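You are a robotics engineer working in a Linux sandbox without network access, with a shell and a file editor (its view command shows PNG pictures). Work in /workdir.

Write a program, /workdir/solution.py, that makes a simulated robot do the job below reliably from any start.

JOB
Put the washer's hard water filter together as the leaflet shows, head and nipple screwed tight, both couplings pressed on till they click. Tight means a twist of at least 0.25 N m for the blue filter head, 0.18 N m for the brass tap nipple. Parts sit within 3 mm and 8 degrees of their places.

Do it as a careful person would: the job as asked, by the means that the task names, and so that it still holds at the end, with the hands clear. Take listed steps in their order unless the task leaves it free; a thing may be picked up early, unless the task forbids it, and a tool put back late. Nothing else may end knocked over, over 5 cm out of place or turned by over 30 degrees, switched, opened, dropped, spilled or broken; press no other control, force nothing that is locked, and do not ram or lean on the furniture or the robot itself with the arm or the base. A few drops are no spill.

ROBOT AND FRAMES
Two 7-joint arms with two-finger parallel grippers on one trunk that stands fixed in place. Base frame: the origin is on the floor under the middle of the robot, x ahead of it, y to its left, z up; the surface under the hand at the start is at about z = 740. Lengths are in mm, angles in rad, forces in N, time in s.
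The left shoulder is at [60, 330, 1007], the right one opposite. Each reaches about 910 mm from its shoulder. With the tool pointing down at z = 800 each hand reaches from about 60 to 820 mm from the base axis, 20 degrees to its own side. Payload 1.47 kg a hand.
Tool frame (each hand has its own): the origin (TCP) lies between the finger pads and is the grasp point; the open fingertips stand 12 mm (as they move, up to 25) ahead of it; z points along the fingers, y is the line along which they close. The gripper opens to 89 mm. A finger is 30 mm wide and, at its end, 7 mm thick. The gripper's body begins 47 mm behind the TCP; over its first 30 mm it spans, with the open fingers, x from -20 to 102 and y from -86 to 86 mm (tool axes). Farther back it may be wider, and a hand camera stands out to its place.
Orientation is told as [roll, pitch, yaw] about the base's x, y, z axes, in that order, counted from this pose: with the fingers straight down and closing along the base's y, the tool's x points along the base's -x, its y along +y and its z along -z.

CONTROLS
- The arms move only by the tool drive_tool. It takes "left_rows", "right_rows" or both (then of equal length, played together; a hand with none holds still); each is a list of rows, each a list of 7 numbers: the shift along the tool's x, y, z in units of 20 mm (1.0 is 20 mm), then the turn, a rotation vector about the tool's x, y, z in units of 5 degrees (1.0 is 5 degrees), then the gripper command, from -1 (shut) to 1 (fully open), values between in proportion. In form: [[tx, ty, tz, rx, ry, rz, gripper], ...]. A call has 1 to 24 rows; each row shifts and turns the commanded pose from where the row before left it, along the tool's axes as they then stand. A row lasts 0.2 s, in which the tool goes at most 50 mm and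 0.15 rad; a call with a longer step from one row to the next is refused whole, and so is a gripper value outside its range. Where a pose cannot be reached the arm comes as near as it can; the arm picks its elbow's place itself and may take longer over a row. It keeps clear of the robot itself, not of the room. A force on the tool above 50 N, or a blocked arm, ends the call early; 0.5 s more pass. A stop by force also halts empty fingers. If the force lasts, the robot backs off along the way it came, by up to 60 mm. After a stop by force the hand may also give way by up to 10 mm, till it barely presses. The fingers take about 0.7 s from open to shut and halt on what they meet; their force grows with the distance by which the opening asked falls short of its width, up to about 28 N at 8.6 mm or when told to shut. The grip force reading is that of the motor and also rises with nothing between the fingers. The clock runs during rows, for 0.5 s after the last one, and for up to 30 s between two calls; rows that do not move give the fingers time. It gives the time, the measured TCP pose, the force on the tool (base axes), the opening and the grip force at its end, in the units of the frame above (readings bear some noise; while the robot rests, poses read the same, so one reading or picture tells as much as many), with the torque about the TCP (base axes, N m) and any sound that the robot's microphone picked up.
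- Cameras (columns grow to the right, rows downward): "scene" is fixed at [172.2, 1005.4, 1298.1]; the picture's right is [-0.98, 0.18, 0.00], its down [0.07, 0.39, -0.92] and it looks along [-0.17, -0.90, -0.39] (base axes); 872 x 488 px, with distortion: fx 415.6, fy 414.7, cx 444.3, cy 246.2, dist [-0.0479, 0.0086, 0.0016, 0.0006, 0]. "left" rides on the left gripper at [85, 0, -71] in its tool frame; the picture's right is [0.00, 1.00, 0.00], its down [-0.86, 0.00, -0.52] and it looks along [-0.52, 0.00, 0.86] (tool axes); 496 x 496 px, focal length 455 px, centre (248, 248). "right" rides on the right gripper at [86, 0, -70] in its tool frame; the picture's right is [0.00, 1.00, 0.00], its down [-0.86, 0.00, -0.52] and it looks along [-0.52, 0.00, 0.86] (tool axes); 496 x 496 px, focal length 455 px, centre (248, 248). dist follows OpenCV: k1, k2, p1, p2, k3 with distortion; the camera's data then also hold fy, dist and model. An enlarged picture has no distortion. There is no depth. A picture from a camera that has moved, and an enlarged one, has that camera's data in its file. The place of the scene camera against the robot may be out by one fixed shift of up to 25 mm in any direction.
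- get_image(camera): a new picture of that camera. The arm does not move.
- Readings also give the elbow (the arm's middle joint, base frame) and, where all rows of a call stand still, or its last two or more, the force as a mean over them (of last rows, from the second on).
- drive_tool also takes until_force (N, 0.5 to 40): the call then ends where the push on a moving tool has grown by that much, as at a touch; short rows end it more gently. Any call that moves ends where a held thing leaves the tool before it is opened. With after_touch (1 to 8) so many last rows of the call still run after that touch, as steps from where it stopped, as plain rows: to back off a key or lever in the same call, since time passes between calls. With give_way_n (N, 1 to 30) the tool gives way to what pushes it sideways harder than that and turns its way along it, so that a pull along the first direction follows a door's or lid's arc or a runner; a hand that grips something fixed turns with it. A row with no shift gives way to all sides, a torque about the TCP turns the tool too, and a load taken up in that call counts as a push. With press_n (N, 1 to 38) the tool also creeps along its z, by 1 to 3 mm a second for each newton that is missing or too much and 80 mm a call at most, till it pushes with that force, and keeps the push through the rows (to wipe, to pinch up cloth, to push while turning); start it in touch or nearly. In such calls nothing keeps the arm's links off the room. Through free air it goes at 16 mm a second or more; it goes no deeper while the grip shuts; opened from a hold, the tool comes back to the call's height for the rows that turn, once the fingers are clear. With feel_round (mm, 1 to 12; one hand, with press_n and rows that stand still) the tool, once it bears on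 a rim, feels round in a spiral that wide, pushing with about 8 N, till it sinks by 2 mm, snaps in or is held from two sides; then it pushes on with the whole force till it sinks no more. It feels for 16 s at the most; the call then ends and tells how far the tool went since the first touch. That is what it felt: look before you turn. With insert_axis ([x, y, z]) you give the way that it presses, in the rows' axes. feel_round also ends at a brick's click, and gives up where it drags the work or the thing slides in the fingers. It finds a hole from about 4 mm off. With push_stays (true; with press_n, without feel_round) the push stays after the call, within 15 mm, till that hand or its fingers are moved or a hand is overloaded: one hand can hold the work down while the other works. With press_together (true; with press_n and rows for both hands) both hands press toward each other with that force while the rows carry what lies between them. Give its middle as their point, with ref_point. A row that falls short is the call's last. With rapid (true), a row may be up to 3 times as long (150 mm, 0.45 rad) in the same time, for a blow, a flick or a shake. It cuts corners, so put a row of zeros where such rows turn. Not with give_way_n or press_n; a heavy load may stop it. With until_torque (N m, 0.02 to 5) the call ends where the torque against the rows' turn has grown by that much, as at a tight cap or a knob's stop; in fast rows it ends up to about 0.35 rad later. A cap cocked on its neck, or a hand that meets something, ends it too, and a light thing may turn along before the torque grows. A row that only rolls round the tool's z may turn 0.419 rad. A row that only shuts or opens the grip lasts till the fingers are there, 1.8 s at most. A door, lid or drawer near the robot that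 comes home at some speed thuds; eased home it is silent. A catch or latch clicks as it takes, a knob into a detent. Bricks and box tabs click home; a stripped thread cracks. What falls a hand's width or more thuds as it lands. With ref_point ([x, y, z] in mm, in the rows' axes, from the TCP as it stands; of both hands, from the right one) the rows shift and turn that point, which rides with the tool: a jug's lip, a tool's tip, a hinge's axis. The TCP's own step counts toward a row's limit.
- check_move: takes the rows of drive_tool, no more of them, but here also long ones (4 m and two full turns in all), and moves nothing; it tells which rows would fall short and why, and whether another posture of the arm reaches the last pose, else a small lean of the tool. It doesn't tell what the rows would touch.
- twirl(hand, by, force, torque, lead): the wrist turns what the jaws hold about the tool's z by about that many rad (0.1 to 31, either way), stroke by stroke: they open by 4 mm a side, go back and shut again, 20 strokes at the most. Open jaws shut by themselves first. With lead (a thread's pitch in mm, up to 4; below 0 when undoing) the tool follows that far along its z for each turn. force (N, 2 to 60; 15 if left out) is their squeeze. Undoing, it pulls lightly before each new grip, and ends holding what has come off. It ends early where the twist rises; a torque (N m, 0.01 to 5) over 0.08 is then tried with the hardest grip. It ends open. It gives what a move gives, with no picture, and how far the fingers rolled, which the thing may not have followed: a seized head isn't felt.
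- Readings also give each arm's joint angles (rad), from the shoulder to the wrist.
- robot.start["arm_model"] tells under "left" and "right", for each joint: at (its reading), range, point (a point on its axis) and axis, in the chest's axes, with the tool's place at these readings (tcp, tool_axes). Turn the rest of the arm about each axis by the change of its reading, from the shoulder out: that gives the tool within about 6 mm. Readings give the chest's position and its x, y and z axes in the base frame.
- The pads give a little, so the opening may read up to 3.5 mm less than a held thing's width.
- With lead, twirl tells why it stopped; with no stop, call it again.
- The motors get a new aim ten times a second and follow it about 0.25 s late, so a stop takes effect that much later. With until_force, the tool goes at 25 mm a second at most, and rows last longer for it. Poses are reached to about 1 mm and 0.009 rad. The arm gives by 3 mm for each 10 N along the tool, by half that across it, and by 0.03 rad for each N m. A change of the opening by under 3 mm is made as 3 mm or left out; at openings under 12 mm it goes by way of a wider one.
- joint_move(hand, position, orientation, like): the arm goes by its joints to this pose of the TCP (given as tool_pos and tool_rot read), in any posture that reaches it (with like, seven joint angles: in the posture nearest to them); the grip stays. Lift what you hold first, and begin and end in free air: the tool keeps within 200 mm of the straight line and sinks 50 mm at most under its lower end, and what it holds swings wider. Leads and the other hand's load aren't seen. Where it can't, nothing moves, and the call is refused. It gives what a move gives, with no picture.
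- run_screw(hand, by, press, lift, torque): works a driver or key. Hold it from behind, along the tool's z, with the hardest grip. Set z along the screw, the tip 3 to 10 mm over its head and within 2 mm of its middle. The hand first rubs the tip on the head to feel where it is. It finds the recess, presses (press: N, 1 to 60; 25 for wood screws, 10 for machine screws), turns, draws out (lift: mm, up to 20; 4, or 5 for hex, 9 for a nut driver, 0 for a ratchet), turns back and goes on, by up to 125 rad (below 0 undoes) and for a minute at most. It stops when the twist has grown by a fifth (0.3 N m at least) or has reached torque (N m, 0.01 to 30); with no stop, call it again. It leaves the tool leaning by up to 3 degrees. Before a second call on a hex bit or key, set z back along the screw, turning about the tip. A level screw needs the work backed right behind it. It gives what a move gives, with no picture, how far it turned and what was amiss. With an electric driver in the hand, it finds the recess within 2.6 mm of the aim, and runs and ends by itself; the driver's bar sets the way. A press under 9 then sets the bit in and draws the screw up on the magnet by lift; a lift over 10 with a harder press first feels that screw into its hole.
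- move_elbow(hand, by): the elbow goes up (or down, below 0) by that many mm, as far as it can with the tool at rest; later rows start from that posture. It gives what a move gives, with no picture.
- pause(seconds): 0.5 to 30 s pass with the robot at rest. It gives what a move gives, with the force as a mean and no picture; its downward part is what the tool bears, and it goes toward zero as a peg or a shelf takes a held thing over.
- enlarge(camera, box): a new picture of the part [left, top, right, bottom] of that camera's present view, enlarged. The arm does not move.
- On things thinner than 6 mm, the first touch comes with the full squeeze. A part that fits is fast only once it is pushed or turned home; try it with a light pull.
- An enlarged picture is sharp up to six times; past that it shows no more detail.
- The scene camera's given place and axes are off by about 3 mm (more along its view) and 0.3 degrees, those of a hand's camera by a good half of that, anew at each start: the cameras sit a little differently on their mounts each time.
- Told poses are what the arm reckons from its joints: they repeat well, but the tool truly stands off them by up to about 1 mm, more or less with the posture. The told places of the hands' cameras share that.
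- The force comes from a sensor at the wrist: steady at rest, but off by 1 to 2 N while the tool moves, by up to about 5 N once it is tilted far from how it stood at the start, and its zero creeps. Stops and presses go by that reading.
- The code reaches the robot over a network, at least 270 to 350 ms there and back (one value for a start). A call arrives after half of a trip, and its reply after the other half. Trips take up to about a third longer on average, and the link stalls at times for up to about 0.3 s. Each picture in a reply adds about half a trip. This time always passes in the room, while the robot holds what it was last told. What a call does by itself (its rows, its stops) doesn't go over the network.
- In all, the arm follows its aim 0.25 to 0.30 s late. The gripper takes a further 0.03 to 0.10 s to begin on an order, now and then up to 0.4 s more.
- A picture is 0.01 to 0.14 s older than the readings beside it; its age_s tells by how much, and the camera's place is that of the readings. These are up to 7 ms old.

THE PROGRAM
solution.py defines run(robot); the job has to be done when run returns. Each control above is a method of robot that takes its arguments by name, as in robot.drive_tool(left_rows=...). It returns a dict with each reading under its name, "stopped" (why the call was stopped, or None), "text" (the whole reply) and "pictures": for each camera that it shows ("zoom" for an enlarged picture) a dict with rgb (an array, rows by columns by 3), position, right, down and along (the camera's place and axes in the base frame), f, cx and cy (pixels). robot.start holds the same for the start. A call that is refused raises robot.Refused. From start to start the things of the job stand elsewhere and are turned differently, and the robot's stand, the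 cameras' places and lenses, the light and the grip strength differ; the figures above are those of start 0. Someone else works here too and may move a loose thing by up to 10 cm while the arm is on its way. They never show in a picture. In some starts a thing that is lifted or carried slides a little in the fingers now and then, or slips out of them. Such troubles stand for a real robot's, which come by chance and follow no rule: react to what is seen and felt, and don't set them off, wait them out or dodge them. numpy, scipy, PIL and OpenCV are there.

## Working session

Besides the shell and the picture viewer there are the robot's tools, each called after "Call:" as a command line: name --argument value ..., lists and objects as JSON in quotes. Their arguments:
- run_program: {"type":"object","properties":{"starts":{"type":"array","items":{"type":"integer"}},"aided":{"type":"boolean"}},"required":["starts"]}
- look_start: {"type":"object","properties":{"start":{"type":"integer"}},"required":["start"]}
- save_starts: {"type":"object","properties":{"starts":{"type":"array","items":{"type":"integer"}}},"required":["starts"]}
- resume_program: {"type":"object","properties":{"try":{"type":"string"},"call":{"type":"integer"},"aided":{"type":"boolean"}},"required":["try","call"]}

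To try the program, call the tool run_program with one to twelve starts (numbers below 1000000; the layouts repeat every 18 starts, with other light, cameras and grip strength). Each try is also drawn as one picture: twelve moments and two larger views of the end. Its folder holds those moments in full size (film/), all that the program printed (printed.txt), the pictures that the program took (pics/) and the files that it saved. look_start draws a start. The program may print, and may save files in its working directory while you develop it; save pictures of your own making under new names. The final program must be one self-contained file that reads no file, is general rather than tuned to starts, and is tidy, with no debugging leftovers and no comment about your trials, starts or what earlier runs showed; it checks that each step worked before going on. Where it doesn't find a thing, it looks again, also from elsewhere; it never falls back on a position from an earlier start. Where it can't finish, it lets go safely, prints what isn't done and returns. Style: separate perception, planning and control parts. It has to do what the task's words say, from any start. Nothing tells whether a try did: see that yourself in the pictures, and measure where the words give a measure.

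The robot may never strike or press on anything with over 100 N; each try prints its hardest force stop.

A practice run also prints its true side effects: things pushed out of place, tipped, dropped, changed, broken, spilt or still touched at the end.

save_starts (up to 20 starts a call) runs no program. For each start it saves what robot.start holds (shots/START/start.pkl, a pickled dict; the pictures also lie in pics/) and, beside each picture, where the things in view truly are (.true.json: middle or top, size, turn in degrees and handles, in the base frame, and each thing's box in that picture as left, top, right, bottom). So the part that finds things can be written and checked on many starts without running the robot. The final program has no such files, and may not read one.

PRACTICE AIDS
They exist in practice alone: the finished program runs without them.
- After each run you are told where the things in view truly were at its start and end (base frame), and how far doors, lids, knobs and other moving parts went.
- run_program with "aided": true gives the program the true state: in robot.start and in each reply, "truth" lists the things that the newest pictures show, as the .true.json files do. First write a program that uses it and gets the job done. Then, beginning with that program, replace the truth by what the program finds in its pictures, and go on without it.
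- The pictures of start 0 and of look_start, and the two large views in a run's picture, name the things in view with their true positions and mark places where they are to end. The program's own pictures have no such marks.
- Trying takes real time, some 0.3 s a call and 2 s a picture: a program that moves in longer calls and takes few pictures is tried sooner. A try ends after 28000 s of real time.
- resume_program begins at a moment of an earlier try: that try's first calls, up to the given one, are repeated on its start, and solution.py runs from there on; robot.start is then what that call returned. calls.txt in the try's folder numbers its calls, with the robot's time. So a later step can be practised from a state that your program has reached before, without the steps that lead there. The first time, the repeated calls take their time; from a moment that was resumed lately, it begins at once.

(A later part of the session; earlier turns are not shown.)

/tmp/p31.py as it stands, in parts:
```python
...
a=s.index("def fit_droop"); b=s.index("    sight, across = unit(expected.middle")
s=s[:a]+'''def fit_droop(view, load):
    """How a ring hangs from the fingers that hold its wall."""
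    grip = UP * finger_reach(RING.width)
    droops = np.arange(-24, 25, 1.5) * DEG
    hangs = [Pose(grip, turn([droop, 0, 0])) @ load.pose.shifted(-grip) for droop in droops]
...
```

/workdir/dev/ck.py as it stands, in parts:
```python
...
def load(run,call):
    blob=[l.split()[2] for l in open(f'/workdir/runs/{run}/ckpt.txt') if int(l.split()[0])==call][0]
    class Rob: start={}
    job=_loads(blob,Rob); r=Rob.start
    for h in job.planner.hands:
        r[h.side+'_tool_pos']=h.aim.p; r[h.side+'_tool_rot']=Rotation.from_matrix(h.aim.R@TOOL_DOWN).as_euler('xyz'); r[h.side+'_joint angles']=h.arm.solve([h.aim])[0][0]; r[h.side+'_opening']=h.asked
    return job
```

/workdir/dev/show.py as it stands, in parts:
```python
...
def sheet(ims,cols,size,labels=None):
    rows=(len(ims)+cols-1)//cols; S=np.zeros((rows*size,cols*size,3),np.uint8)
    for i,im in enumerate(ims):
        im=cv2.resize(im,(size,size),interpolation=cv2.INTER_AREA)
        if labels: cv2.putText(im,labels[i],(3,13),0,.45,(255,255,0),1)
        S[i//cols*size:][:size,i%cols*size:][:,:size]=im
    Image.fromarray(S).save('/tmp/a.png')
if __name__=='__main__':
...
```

```bash
cd /workdir; cat src/2_perception.py
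```

```text
# =====================================================================================
# Perception
# =====================================================================================

WOOD_COLOUR = np.array([180.0, 160.0, 131.0])
USUAL_BRIGHTNESS = 128.0  # of the wood in a picture
EDGE_BINS = 8
GOOD_MATCH, FAIR_MATCH, POOR_MATCH = 0.5, 0.35, 0.2
CLEARLY_BETTER = 0.07
BY_MATCH = attrgetter("match")


def ramp(value, zero, one):
    return np.clip((value - zero) / (one - zero), 0, 1)


def band(value, low, high, soft):
    return ramp(value, low - soft, low) * ramp(value, high + soft, high)


def paint_maps(rgb):
    """How much each pixel looks like each paint, in a picture balanced on the table's wood."""
    hue, chroma, light = cv2.split(cv2.cvtColor(rgb / np.float32(WOOD_COLOUR[0]), cv2.COLOR_RGB2HSV))
    hue = (hue + 60) % 360 - 60
    neutral = ramp(chroma, 0.21, 0.13)
    bright = ramp(light, 1.15, 1.3) * ramp(chroma, 0.25, 0.35)
    vivid = np.maximum(ramp(chroma, 0.38, 0.52), bright)
    maps = {
        BLUE: band(hue, 190, 225, 20) * ramp(chroma, 0.08, 0.22),
        GREEN: band(hue, 100, 160, 25) * ramp(chroma, 0.08, 0.2),
        RED: band(hue, -15, 9, 8) * ramp(chroma, 0.25, 0.42),
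        ORANGE: band(hue, 20, 40, 8) * vivid + 0.8 * band(hue, 48, 52, 8) * bright,
        BRASS: band(hue, 35, 56, 7) * vivid,
        YELLOW: band(hue, 41, 62, 6) * vivid * ramp(light, 0.15, 0.6),
        WHITE: neutral * ramp(light, 0.7, 1.15),
        STEEL: np.maximum(neutral, ramp(chroma, 0.4, 0.3) * ramp(light, 0.7, 0.45) * 0.7),
        GREY: ramp(chroma, 0.24, 0.14) * band(light, 0.3, 0.8, 0.3),
        BLACK: ramp(light, 0.7, 0.4) * ramp(chroma, 0.42, 0.28),
        WOOD: band(hue, 28, 48, 8) * band(chroma, 0.23, 0.36, 0.07) * band(light, 0.45, 1.4, 0.15),
    }
    return np.clip([maps[paint] for paint in range(len(PAINTS))], 0, 1).astype(np.float32)


def finger_boxes(opening):
    """The corners of boxes round the fingers and their links, in the tool frame."""
    tip, inner = finger_reach(opening), opening / 2
    spans = [((-16, 16), (inner - 0.3, inner + 8), (tip + 1, tip - 12)),
             ((-16, 16), (inner - 0.3, inner + 15), (tip - 10, tip - 38)),
             ((-12, 12), (inner + 3, inner + 45), (tip - 30, -60))]
    return [np.array(list(product(*span))) * [1, side, 1] for span in spans for side in (1, -1)]


def camera_pose(picture):
    axes = np.column_stack([picture["right"], picture["down"], picture["along"]])
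    return Pose(np.array(picture["position"], float), Rotation.from_matrix(axes).as_matrix())


class Lens:
    """What has been learnt about one hand's camera: its colour cast and how it truly sits."""

    PLACE = np.array([85.15, 0.0, -70.15])  # in the tool frame
    MOUNT_SPREAD = np.array([1.5, 1.5, 2.2, 0.003, 0.003, 0.003])

    def __init__(self, picture, tool):
        self.mount = Pose(self.PLACE, tool.R.T @ camera_pose(picture).R)
        self.offsets = []  # of the camera's told places from where the tool's readings put it
        self.focal, self.size = picture["f"], picture["rgb"].shape[0]
        self.centre = np.array([picture["cx"], picture["cy"]])
        self.cast = None
        self.error = np.zeros(6)
        self.calibrated = False

    @staticmethod
    def corrected(camera, error):
        return camera @ Pose(error[:3], turn(error[3:]))

    def pose_in(self, picture, tool):
        """The camera's pose for this picture, brought into line with the tool's readings."""
        told = camera_pose(picture)
        self.offsets.append(told.p - tool.apply(self.PLACE))
        return told.shifted(-np.median(self.offsets, axis=0))

    def box_round(self, tool, point, radius):
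        """The part of the camera's view that shows a ball round this point."""
        seen = (tool @ self.mount).inverse().apply(point)
        half = np.clip(self.focal * radius / seen[2], self.size / 12, self.size / 2)
        x, y = np.clip(self.centre + self.focal * seen[:2] / seen[2], half, self.size - half)
        return [float(v) for v in (x - half, y - half, x + half, y + half)]

    def learn_cast(self, picture):
        """Take the colour cast from a picture whose middle shows mostly table."""
        middle = slice(self.size // 4, 3 * self.size // 4)
        cast = WOOD_COLOUR / np.median(picture["rgb"][middle, middle, :3], axis=(0, 1))
        self.cast = cast / cast[1]

    def calibrate(self, sightings):
        """Find the mounting error that makes views of one point agree; return what is left, in mm."""
        rays = [view.camera.inverse().apply(point) for view, point in sightings]
        height = sightings[0][1][2]

        def misfits(unknowns):
            cameras = [self.corrected(view.told, unknowns[:6]) for view, _ in sightings]
            return np.concatenate([(camera.p + camera.R @ ray * (height - camera.p[2]) / (camera.R @ ray)[2])[:2]
                                   - unknowns[6:] for camera, ray in zip(cameras, rays)])

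        best = least_squares(lambda x: np.concatenate([misfits(x) / 0.15, x[:6] / self.MOUNT_SPREAD]),
                             np.concatenate([np.zeros(6), sightings[0][1][:2]]), x_scale="jac").x
        left_over = float(np.abs(misfits(best)).max())
        if left_over < 0.6:
            self.error, self.calibrated = best[:6], True
        return left_over


class View:
    """One picture of a hand's camera, made ready for matching shapes near `focus`."""

    MARGIN = 90

    def __init__(self, picture, lens, tool, opening, focus):
        self.told = lens.pose_in(picture, tool)
        self.tool = self.told @ lens.mount.inverse()
        self.camera = lens.corrected(self.told, lens.error)
        self.eye = self.camera.p
        self.focal, self.centre = picture["f"], np.array([picture["cx"], picture["cy"]]) - 0.5
        self.scale = self.focal / np.linalg.norm(focus - self.eye)
        rgb = np.asarray(picture["rgb"], np.float32)[..., :3]
        self.clear = np.ones(rgb.shape[:2], np.uint8)
        for box in finger_boxes(opening):
            self.cover(self.tool.apply(box), 0.0 if lens.calibrated else 2.5)
        self.rgb = self._balanced(rgb * lens.cast.astype(np.float32))
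        self.shrink = min(1.0, 1.6 / self.scale)

    def _balanced(self, rgb):
        sample = rgb[::4, ::4]
        hue, chroma, light = cv2.split(cv2.cvtColor(sample, cv2.COLOR_RGB2HSV))
        wood = (self.clear[::4, ::4] > 0) & (hue > 25) & (hue < 50) & (chroma > 0.2) & (chroma < 0.4) & (light > 40)
        trust = ramp(wood.mean(), 0.03, 0.3)
        brightness = USUAL_BRIGHTNESS + (trust * (np.percentile(light[wood], 60) - USUAL_BRIGHTNESS) if trust else 0.0)
        return rgb * np.float32(WOOD_COLOUR[0] / brightness)

    def project(self, points):
        seen = (points - self.eye) @ self.camera.R
        return self.centre + self.focal * seen[..., :2] / np.maximum(seen[..., 2:], 1.0)

    def on_level(self, pixels, z):
        flat = (np.asarray(pixels, float) - self.centre) / self.focal
        rays = np.concatenate([flat, np.ones(flat.shape[:-1] + (1,))], -1) @ self.camera.R.T
        return self.eye + rays * (z - self.eye[2]) / np.minimum(rays[..., 2:], -0.05)

    def cover(self, points, margin=0.0):
        """Leave out the region in which these points lie."""
        points = np.concatenate([points + margin * side * axis for axis in self.camera.R.T[:2] for side in (1, -1)])
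        cv2.fillConvexPoly(self.clear, cv2.convexHull(np.round(self.project(points)).astype(np.int32)), 0)

    def shows(self, points):
        pixels = np.round(self.project(points)).astype(int)
        inside = ((pixels >= 2) & (pixels < len(self.clear) - 2)).all(-1)
        pixels = pixels * inside[..., None]
        return inside & (self.clear[pixels[..., 1], pixels[..., 0]] > 0)

    def _shrunk(self, image):
        return cv2.resize(image, None, fx=self.shrink, fy=self.shrink, interpolation=cv2.INTER_AREA)

    def small(self, points):
        """Where points fall in the reduced maps."""
        return (self.project(points) + 0.5) * self.shrink - 0.5

    @cached_property
    def tone(self):
        return cv2.GaussianBlur(np.sqrt(self.rgb), (0, 0), 1.0)

    @cached_property
    def paints(self):
        return paint_maps(cv2.GaussianBlur(self._shrunk(self.rgb), (0, 0), 0.6))

    @cached_property
    def darkness(self):
        return ramp(self._shrunk(self.rgb)[..., 1], 150, 60)

    @cached_property
    def clear_small(self):
        return self._shrunk(self.clear.astype(np.float32)) > 0.9

    @cached_property
    def evidence(self):
        """Maps of paints and of edges in each direction, framed by a margin that tells nothing."""
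        tone = cv2.GaussianBlur(np.sqrt(self._shrunk(self.rgb)), (0, 0), 0.7)
        gx, gy = (cv2.Sobel(tone, cv2.CV_32F, *order) / 8 for order in ((1, 0), (0, 1)))
        slopes = [np.linalg.norm(gx * np.cos(a) + gy * np.sin(a), axis=2) for a in np.arange(EDGE_BINS) * np.pi / EDGE_BINS]
        whole = np.sqrt((gx ** 2 + gy ** 2).sum(2))
        edges = [cv2.GaussianBlur((slope ** 2 / (whole ** 2 + 0.12)) ** 2, (0, 0), 0.6) for slope in slopes]
        maps = np.where(self.clear_small, np.concatenate([self.paints, edges]), 0.25).astype(np.float32)
        return np.pad(maps, ((0, 0), (self.MARGIN,) * 2, (self.MARGIN,) * 2), constant_values=0.25)

    def edge_normals(self, features):
        pixels = self.project(features.edges)
        return pixels, unit(self.project(features.edges + 0.1 * features.tangents) - pixels)[:, ::-1] * [1, -1]

    def nearest_edges(self, pixels, normals, reach):
        """Distance along each normal to the clearest edge within reach, and its contrast."""
        steps = np.arange(-np.ceil(reach) - 1.5, np.ceil(reach) + 1.6, 0.5)
        line = (pixels[:, None] + normals[:, None] * steps[:, None]).astype(np.float32)
        tones = cv2.remap(self.tone, line[..., 0], line[..., 1], cv2.INTER_LINEAR, borderMode=cv2.BORDER_REPLICATE)
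        contrast, steps = np.linalg.norm(tones[:, 4:] - tones[:, :-4], axis=2), steps[2:-2]
        left, middle, right = contrast[:, :-2], contrast[:, 1:-1], contrast[:, 2:]
        peaks = middle * ((middle >= left) & (middle > right))
        row, best = np.arange(len(pixels)), np.argmax(peaks * np.exp(-(steps[1:-1] / reach) ** 2), 1)
        left, middle, right = left[row, best], middle[row, best], right[row, best]
        offset = np.clip(0.25 * (right - left) / np.maximum(2 * middle - left - right, 1e-6), -0.25, 0.25)
        return steps[1:-1][best] + offset, peaks[row, best]


def match_shifts(view, thing, shifts):
    """How well the thing, moved by each of the shifts, explains the picture (0 to 1)."""
    features = thing.part.shape.features(thing.pose, view.eye)
    if not len(features.faces) or not len(features.edges):
        return np.zeros(len(shifts))
    maps = view.evidence
    size = maps.shape[1]
    moves = np.round(view.small(thing.middle + shifts) - view.small(thing.middle)).astype(int)

    def mean_at(points, layers):
        pixels = np.round(view.small(points)).astype(int) + view.MARGIN
        places = np.clip(pixels + moves[:, None], 0, size - 1)
        return maps.ravel()[(layers * size + places[..., 1]) * size + places[..., 0]].mean(1)

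    normals = view.edge_normals(features)[1]
    directions = np.round(np.arctan2(normals[:, 1], normals[:, 0]) * EDGE_BINS / np.pi).astype(int) % EDGE_BINS
    thin = slice(None, None, 1 + len(normals) // 150)
    outline = mean_at(features.edges[thin], len(PAINTS) + directions[thin])
    paint = mean_at(features.faces, features.paints)
    apart = 1 - mean_at(features.fringe, thing.part.key_paint) if len(features.fringe) else 1.0
    return np.sqrt(outline * paint * apart)


def best_match(view, guesses, reach, step=1.5, axes=np.eye(3)[:2]):
    """The best of the guesses, each tried at all shifts along the axes within reach."""
    offsets = np.arange(-round(reach / step), round(reach / step) + 1) * step
    shifts = np.array(list(product(offsets, repeat=len(axes)))) @ axes
    best = replace(guesses[0], match=0.0)
    for guess in guesses:
        scores = match_shifts(view, guess, shifts)
        if scores.max() > best.match:
            best = Thing(guess.part, guess.pose.shifted(shifts[scores.argmax()]), float(scores.max()))
    return best


def refine(view, thing, freedom, axes=np.eye(3)):
    """Fit the thing's edges to the picture.

    `freedom` gives the expected error of three shifts along `axes` and three turns about them.
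    """
    change = np.zeros(6)
    middle, pose = thing.middle, thing.pose
    for reach in (2.5, 1.8, 1.2, 0.8, 0.6, 0.5):
        features = thing.part.shape.features(pose, view.eye).kept(view.shows)
        if len(features.edges) < 20:
            return replace(thing, match=0.0)
        pixels, normals = view.edge_normals(features)
        distances, contrast = view.nearest_edges(pixels, normals, max(1.5, reach * view.scale))
        motions = list(axes.T) + [np.cross(axis, features.edges - middle) for axis in axes.T]
        slopes = np.column_stack([np.sum((view.project(features.edges + 1e-3 * m) - pixels) * normals, 1) * 1e3
                                  for m in motions])
        spread, step = max(0.7, 0.25 * reach * view.scale), np.zeros(6)
        prior = 1 / np.maximum(freedom, 1e-5) ** 2
        for _ in range(4):
            weights = 0.1 * np.minimum(contrast / 0.8, 1) ** 2 / (spread ** 2 + (distances - slopes @ step) ** 2)
            step = np.linalg.solve(slopes.T * weights @ slopes + np.diag(prior),
                                   slopes.T @ (weights * distances) - prior * change)
        change += step
        rotation = turn(axes @ change[3:])
        pose = Pose(middle + axes @ change[:3] + rotation @ (thing.pose.p - middle), rotation @ thing.pose.R)
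    fitted = Thing(thing.part, pose)
    return replace(fitted, match=float(match_shifts(view, fitted, np.zeros((1, 3)))[0]))


def resting(part, place, heading, tilt, floor=TABLE):
    """The part at rest on a level floor, with its middle over this place."""
    axes = tilted(heading, tilt)
    if part is BOWL:
        return Thing(part, Pose(at_height(place, floor), axes))
    origin = place - axes[:, 2] * part.shape.height / 2
    return Thing(part, Pose(at_height(origin, floor + part.shape.depth_below(axes[:, 2])), axes))


def ways_to_rest(part, view, spot):
    """All the ways in which the part could rest so as to show its key paint at this pixel."""
    if part is BOWL:
        centre = view.on_level(spot, TABLE + BASE_HEIGHT)
        return [resting(part, centre - 25 * level(h), h, 0.0) for h in HEADINGS]
    floors = (TABLE + REST_HEIGHT, TABLE) if part is RING else (TABLE,)
    ways = [(0.0, 0.0, floor) for floor in floors]
    ways += [(h, tilt, TABLE) for tilt in part.lies_at for h in (HEADINGS[:12] if part.reversible else HEADINGS)]
    guesses = []
    for way in ways:
        guess = resting(part, np.zeros(3), *way)
        guesses.append(resting(part, view.on_level(spot, guess.middle[2]), *way))
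    return guesses


def settle(view, thing):
    """Refine a thing that rests on the table, or on something level."""
    if thing.part is BOWL:
        return refine(view, thing, np.array([5, 5, 0, 0, 0, 0.2]))
    if abs(thing.pose.z[2]) > 0.99:
        return refine(view, thing, np.array([5, 5, 0, 0, 0, 0]))
    return refine(view, thing, np.array([5, 5, 0.3, 0, 0.05, 0.2]), tilted(heading_of(thing.pose.z)))


def likely_spots(view, part, allowed, count):
    """Pixels round which the part's key paint stands out from the table."""
    size = view.scale * view.shrink * (38 if part is BOWL else part.shape.radius)
    paint = view.darkness if part is RING else view.paints[part.key_paint]
    inside, around = (cv2.GaussianBlur(paint * view.clear_small, (0, 0), k * size) for k in (0.55, 1.6))
    response = inside - 0.8 * around
    on_wood = cv2.GaussianBlur(view.paints[WOOD], (0, 0), size + 12 * view.scale * view.shrink) > 0.25
    rows, columns = np.nonzero((response == ndimage.maximum_filter(response, int(size) | 1)) & (response > 0.025) & on_wood)
    spots = (np.column_stack([columns, rows]) + 0.5) / view.shrink - 0.5
    spots = spots[np.argsort(-response[rows, columns])]
    return [spot for spot in spots if allowed(view.on_level(spot, TABLE + 10))][:count]


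def detect_at(view, part, spot, reach=14.0):
    """The best way in which the part could rest about this pixel."""
    rough = [best_match(view, [guess], reach, reach / 7) for guess in ways_to_rest(part, view, spot)]
    rough = sorted(rough, key=BY_MATCH, reverse=True)[:3]
    return max([settle(view, best_match(view, [thing], reach / 7, 0.7)) for thing in rough
                if thing.match >= 0.6 * rough[0].match], key=BY_MATCH)


def detect(view, part, allowed, count=3):
    """Places where the picture seems to show the part, the likeliest first."""
    found = [detect_at(view, part, spot, 30.0 if part is BOWL else 14.0)
             for spot in likely_spots(view, part, allowed, count)]
    return sorted(found, key=BY_MATCH, reverse=True)


def identify(view, guess, parts):
    """Which of the parts an enlarged view shows where this one was guessed."""
    spot = view.project(guess.middle)
    rivals = [recheck(view, guess)]
    if guess.part is not BOWL:
        rivals += [detect_at(view, part, spot) for part in parts if part is not guess.part]
    return max(rivals, key=BY_MATCH)


def recheck(view, thing):
    """The thing as this picture shows it, if it is still about where it was."""
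    if thing.part is BOWL:
        turned = [Thing(BOWL, thing.pose.rolled(angle * DEG)) for angle in (0, -6, 6)]
        as_before = refine(view, thing, np.array([1.0, 1.0, 0, 0, 0, 0.02]))
        afresh, margin = settle(view, best_match(view, turned, 9.0, 1.0)), 0.04
    else:
        as_before = settle(view, best_match(view, [thing], 9.0, 1.0))
        afresh = detect_at(view, thing.part, view.project(thing.middle))
        margin = CLEARLY_BETTER if abs(afresh.tilt - as_before.tilt) > 45 * DEG else 0.02
    return afresh if afresh.match > as_before.match + margin else as_before


def fit_landmark(view, landmark):
    """Where an upright part of the filter is, at its known height."""
    return refine(view, best_match(view, [landmark], 5.0, 0.7), np.array([3.0, 3.0, 0, 0, 0, 0]))


def fit_droop(view, load):
    """How a ring hangs from the fingers that hold its wall."""
    grip = UP * finger_reach(RING.width)
    droops = np.arange(-24, 25, 1.5) * DEG
    hangs = [Pose(grip, turn([droop, 0, 0])) @ load.pose.shifted(-grip) for droop in droops]
    matches = np.array([best_match(view, [Thing(RING, view.tool @ hang)], 1.5, 0.5, view.tool.R.T[:2]).match for hang in hangs])
    best = np.argmax(matches - 0.5 * np.minimum(np.abs(droops), 0.1))
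    return Thing(RING, hangs[best], float(matches[best]))


def fit_in_hand(view, load):
    """Where a held part sits between the fingers: a little aside, or sunk along their pads."""
    if load.part is RING:
        return fit_droop(view, load)
    expected = Thing(load.part, view.tool @ load.pose)
    sight, across = unit(expected.middle - view.eye), view.tool.R[:, 1]
    axes = np.column_stack([unit(np.cross(across, sight)), across, sight])
    sunk = best_match(view, [replace(expected, pose=expected.pose.shifted(-4 * UP))], 9.0, 0.5, UP[None])
    kept, sunk = (refine(view, guess, np.array([1.0, 0.2, 2.0, 0.0, 0.01, 0.0]), axes) for guess in (expected, sunk))
    best = sunk if sunk.match > kept.match + CLEARLY_BETTER else kept
    aside, down = (np.linalg.solve(np.column_stack([way, across, sight]), best.middle - expected.middle)[0] * way
                   for way in (unit(np.cross(across, UP)), UP))
    shift = aside if np.linalg.norm(aside) < 1.8 else down
    return Thing(load.part, view.tool.inverse() @ expected.pose.shifted(shift), best.match)


def paint_share(view, points, paint):
    """How much of this paint the picture shows at these points."""
    columns, rows = np.round(view.small(points[view.shows(points)])).astype(int).T
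    return float(view.paints[paint][rows, columns].sum()) / max(len(rows), 1)


def shows_paint(view, thing):
    """Whether the picture has the thing's key paint where it should be."""
    features = thing.part.shape.features(thing.pose, view.eye)
    return paint_share(view, features.faces[features.paints == thing.part.key_paint], thing.part.key_paint) > 0.25


def shows_ribs(view, strainer):
    """Whether light and dark alternate round the strainer's disc."""
    pixels = np.round(view.project(strainer.pose.apply(Solid.around(15.0, 2.8, np.arange(0, 360, 4) * DEG)))).astype(int)
    tones = view.tone[..., 1][tuple(np.clip(pixels, 0, len(view.tone) - 1).T[::-1])]
    return np.median(np.abs(np.diff(tones))) > 0.22


def fit_height(view, thing, low, high):
    """The part, kept on its upright axis, at the height between these that suits the picture best."""
    middle = Thing(thing.part, Pose(at_height(thing.pose.p, TABLE + (low + high) / 2), thing.pose.R))
    guesses = [replace(middle, pose=middle.pose.shifted(UP * z)) for z in np.arange(low - high, high - low + 1, 8.0) / 2]
    up_and_across = np.array([UP, unit(np.cross(UP, view.eye - middle.middle))])
    return refine(view, best_match(view, guesses, 3.0, 0.5, up_and_across), np.array([0.3, 0.3, 2.0, 0.01, 0.01, 0.0]))


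def fit_ring(view, home):
    """The ring as it lies on its flange, is wedged aslant on the neck or rests on the rim."""
    across = unit(np.cross(UP, view.eye - home.middle))

    def fitted(ways, freedom):
        guesses = [Thing(RING, Pose(at_height(home.pose.p, TABLE + height), tilted(*way))) for height, *way in ways]
        ring = refine(view, best_match(view, guesses, 3.0, 1.0), np.array(freedom))
        top = ring.pose.apply(Solid.around(25.6, 5.0, np.arange(0, 360, 3) * DEG))
        top = top[np.argsort(top @ across)]
        black = np.mean([paint_share(view, flank, BLACK) for flank in (top[:15], top[-15:])])
        return replace(ring, match=ring.match * float(ramp(black, 0.1, 0.8)))

    aslant = [(height, heading, tilt * DEG) for height, tilt in ((93.5, 12), (94.5, 16), (94.5, 21))
              for heading in HEADINGS[::2]]
    return max(fitted([(home.pose.p[2] - TABLE, 0.0)], [1.0, 1.0, 1.0, 0.01, 0.01, 0.0]),
               fitted(aslant + [(NECK_TOP, 0.0)], [1.5, 1.5, 1.5, 0.08, 0.08, 0.0]), key=BY_MATCH)


class Room:
    """The table as the pictures show it: its near edge, the wall at its right and what stands on it."""

    CELL = 5.0
    XS, YS = np.arange(150, 1000, CELL), np.arange(-750, 460, CELL)
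    LEAFLET_LEAN = 33 * DEG

    def __init__(self):
        self.cells = np.stack(np.broadcast_arrays(self.XS[:, None], self.YS, TABLE), -1)
        self.colours = []
        self.near, self.wall, self.doubt = 250.0, -490.0, 90.0
        self.back = np.full(len(self.YS), 2000.0)
        self.clutter = []

    def add(self, view):
        pixels = view.project(self.cells).astype(np.float32)
        colour = cv2.remap(cv2.blur(view.rgb, (3, 3)), pixels[..., 0], pixels[..., 1], cv2.INTER_LINEAR)
        self.colours.append(np.where(view.shows(self.cells)[..., None], colour, np.nan))

    @staticmethod
    def _rise(places, layers, within):
        """Where, along the first axis of the layers, the values rise most."""
        steps = np.ma.masked_invalid(np.concatenate([layer[3:] - layer[:-3] for layer in layers], 1))
        rises = np.ma.median(steps, axis=1).filled(0.0) * (steps.count(1) > 20)
        middles = (places[3:] + places[:-3]) / 2
        return float(middles[np.argmax(np.convolve(rises, np.ones(3), "same") * within(middles))])

    def measure(self, things):
        """Work out the bounds; every thing that was found lies inside them."""
        places = np.array([thing.middle[:2] for thing in things])
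        self.doubt = 5.0
        light = [np.log(colour[:, self.YS > -450, 0] + 5) for colour in self.colours]
        self.near = self._rise(self.XS, light, lambda x: x < places[:, 0].min() - 15)
        warmth = [np.log((colour[..., 1] + 5) / (colour[..., 2] + 5))[self.XS > self.near + 20].T for colour in self.colours]
        self.wall = self._rise(self.YS, warmth, lambda y: y < places[:, 1].min() - 15)
        wood = np.max([paint_maps(np.nan_to_num(colour))[WOOD] for colour in self.colours], 0)
        seen = np.any([np.isfinite(colour[..., 0]) for colour in self.colours], 0)
        apart = np.linalg.norm(self.cells[:, :, None, :2] - places, axis=-1).min(-1)
        other = (wood < 0.35) & seen & (apart > 45) & (self.XS[:, None] > self.near + 25) & (self.YS > self.wall + 30)
        large = other & ndimage.binary_opening(ndimage.binary_closing(other, np.ones((3, 3))) | ~seen, np.ones((14, 14)))
        large = ndimage.binary_opening(large, np.ones((3, 14)))
        self.back = ndimage.minimum_filter1d(np.where(large, self.XS[:, None], 2000.0).min(0), 13)
        small = ndimage.binary_opening(other & (apart > 110) & (self.XS[:, None] < self.back - 20), np.ones((3, 3)))
        self.clutter = [(*self.cells[box].mean((0, 1))[:2], self.CELL * np.hypot(*small[box].shape) / 2, TABLE + 40)
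                        for box in ndimage.find_objects(ndimage.label(small)[0])]

    def behind(self, points):
        return np.interp(points[..., 1], self.YS, self.back)

    def clearance(self, points):
        """Distance to the wall, or to the leaflet that leans back from its foot."""
        leaflet = ((self.behind(points) - points[..., 0]) * np.cos(self.LEAFLET_LEAN)
                   + (points[..., 2] - TABLE) * np.sin(self.LEAFLET_LEAN))
        return np.minimum(points[..., 1] - self.wall, leaflet)

    def holds(self, point):
        """Whether a part may lie here."""
        return self.inset(point) > -self.doubt and point[0] < 830 and point[1] < 400

    def inset(self, points):
        """How far inside the table's bounds the points lie."""
        return np.minimum.reduce([points[..., 0] - self.near, points[..., 1] - self.wall, self.behind(points) - points[..., 0]])
```

```bash
cd /workdir; cat > dev/sheet.py <<'E'
"""sheet.py run size cols names..."""
import sys,glob,cv2,numpy as np
from PIL import Image
run=glob.glob('/workdir/runs/'+sys.argv[1])[0]; size=int(sys.argv[2]); cols=int(sys.argv[3]); ims=[]
for n in sys.argv[4:]:
    fs=sorted(glob.glob(f'{run}/pics/{int(n):03d}_*.png'))
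    if not fs: continue
    im=cv2.resize(np.array(Image.open(fs[0]).convert('RGB')),(size,size),interpolation=cv2.INTER_AREA); cv2.putText(im,fs[0].split('/')[-1],(3,13),0,.45,(255,255,0),1); ims.append(im)
rows=(len(ims)+cols-1)//cols; S=np.zeros((rows*size,cols*size,3),np.uint8)
for i,im in enumerate(ims): S[i//cols*size:][:size,i%cols*size:][:,:size]=im
Image.fromarray(S).save('/tmp/a.png')
E
ls runs/042_start254/pics/*.png | xargs -n1 basename | tr '\n' ' ' | cut -c1-2500
```

```text
000_left.png 000_right.png 000_scene.png 004_left.png 005_zoom.png 007_zoom.png 008_zoom.png 009_zoom.png 010_zoom.png 012_zoom.png 013_zoom.png 014_zoom.png 015_zoom.png 016_zoom.png 022_right.png 023_zoom.png 025_zoom.png 026_zoom.png 027_zoom.png 031_right.png 034_right.png 038_zoom.png 054_zoom.png 055_zoom.png 057_zoom.png 060_zoom.png 062_zoom.png 066_zoom.png 073_zoom.png 074_zoom.png 086_zoom.png 087_zoom.png 090_zoom.png 099_zoom.png 100_zoom.png 112_zoom.png 114_zoom.png 117_zoom.png 125_zoom.png 126_zoom.png 137_zoom.png 138_zoom.png 141_zoom.png 143_zoom.png 145_zoom.png 147_zoom.png 149_zoom.png 153_zoom.png 160_zoom.png 161_zoom.png 172_zoom.png 173_zoom.png 177_zoom.png 183_zoom.png 184_zoom.png 191_left.png 193_left.png 198_right.png 201_right.png 203_right.png 207_right.png 209_right.png 213_left.png 216_right.png 218_right.png 222_left.png 224_zoom.png 225_zoom.png 229_left.png 231_left.png 235_right.png 239_right.png 241_right.png 244_right.png 246_right.png 250_left.png 253_right.png 256_right.png 259_left.png 262_zoom.png 274_left.png 276_left.png 281_right.png 284_right.png 286_right.png 289_right.png 292_right.png 295_left.png 298_right.png 301_right.png 304_left.png 308_zoom.png 309_zoom.png 315_left.png 317_left.png 321_right.png 324_right.png 326_right.png 330_right.png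 332_right.png 335_left.png 338_right.png 341_right.png 344_left.png 347_zoom.png 348_zoom.png 352_left.png 355_left.png 359_right.png 362_right.png 364_right.png 367_right.png 369_right.png 373_left.png 376_right.png 378_right.png 381_left.png 386_zoom.png 387_zoom.png 391_left.png 393_left.png 397_right.png 400_right.png 402_right.png 406_right.png 408_right.png 411_left.png 414_right.png 416_right.png 420_left.png 424_zoom.png 436_right.png 440_left.png 444_right.png 447_right.png 449_right.png 452_right.png 454_right.png 457_left.png 461_right.png 463_right.png 466_left.png 468_zoom.png 469_zoom.png 473_right.png 476_left.png 481_right.png 484_right.png 486_right.png 489_right.png 491_right.png 494_left.png 497_right.png 500_right.png 503_left.png 505_zoom.png 506_zoom.png 510_right.png 513_left.png 517_right.png 520_right.png 522_right.png 526_right.png 528_right.png 531_left.png 534_right.png 536_right.png 539_left.png 541_zoom.png 542_zoom.png 547_right.png 550_left.png 554_right.png 557_right.png 559_right.png 562_right.png 564_right.png 567_left.png 571_right.png 573_right.png 576_left.png 579_zoom.png 592_right.png 597_left.png 601_right.png 604_right.png 
```

```bash
cd /workdir; python3 dev/sheet.py 042_start254 330 4 183 184 191 224 225 262 309 348
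```

```text
(no output)
```

View /tmp/a.png

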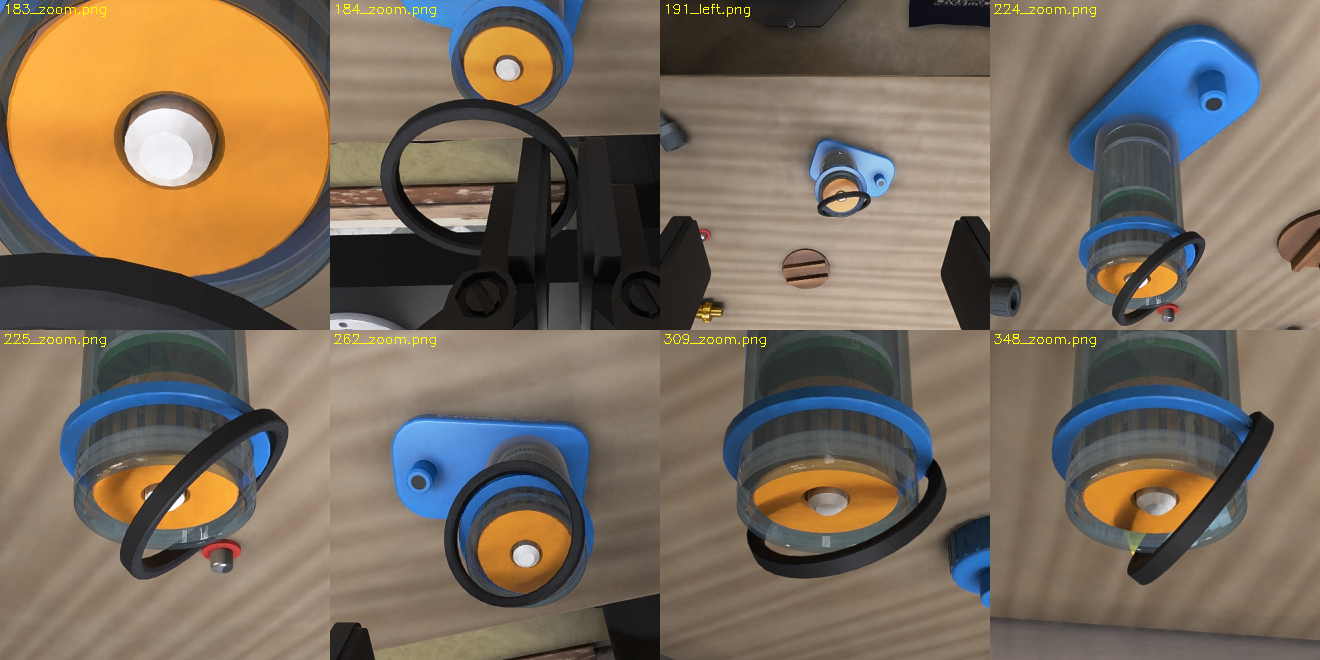

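```bash
cd /workdir; ls runs/042_start255/pics/*.png | xargs -n1 basename | tr '\n' ' ' | sed 's/.png//g; s/_zoom/z/g'; echo;  ls runs/042_start256/pics/*.png | xargs -n1 basename | tr '\n' ' ' | sed 's/.png//g; s/_zoom/z/g'
```

```text
000_left 000_right 000_scene 004_left 005z 007z 008z 009z 010z 012z 013z 018_right 019z 021z 022z 023z 024z 028_right 029z 032_right 036z 048_right 049z 053z 069z 070z 072z 075z 077z 081z 088z 089z 100z 101z 104z 116_left 117z 123z 130z 131z 142z 143z 147z 159_right 160z 164z 168z 182z 191z 197z 199z 206z 207z 216z 217z 227z 228z 236z 237z 244z 245z 254z 255z 264z 265z 275z 276z 292z 293z 295z 297z 299z 302z 305z 310z 315z 324z 333z 341z 347_right 348z 351z 353z 
000_left 000_right 000_scene 004_left 005z 007z 008z 009z 010z 012z 017_right 018z 020z 021z 022z 023z 024z 026z 027z 028z 032_right 033z 034z 037_right 041z 057z 058z 061z 063z 066z 070z 077z 078z 091z 092z 095z 103z 104z 114z 115z 119z 126z 127z 139z 140z 143z 151z 152z 162z 164z 167z 175z 176z 187z 188z 192z 198z 199z 208z 209z 214z 220z 240z 241z 246z 253z 259_right 260z 
```

```bash
cd /workdir; python3 dev/sheet.py 042_start255 280 5 153 159 160 164 168 182 191 197 199 206 207 217 292 293 295 297 299 302 305 310 315 341 348 351 353; cp /tmp/a.png /tmp/b.png; python3 dev/sheet.py 042_start256 400 4 246 253 259 260
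```

```text
(no output)
```

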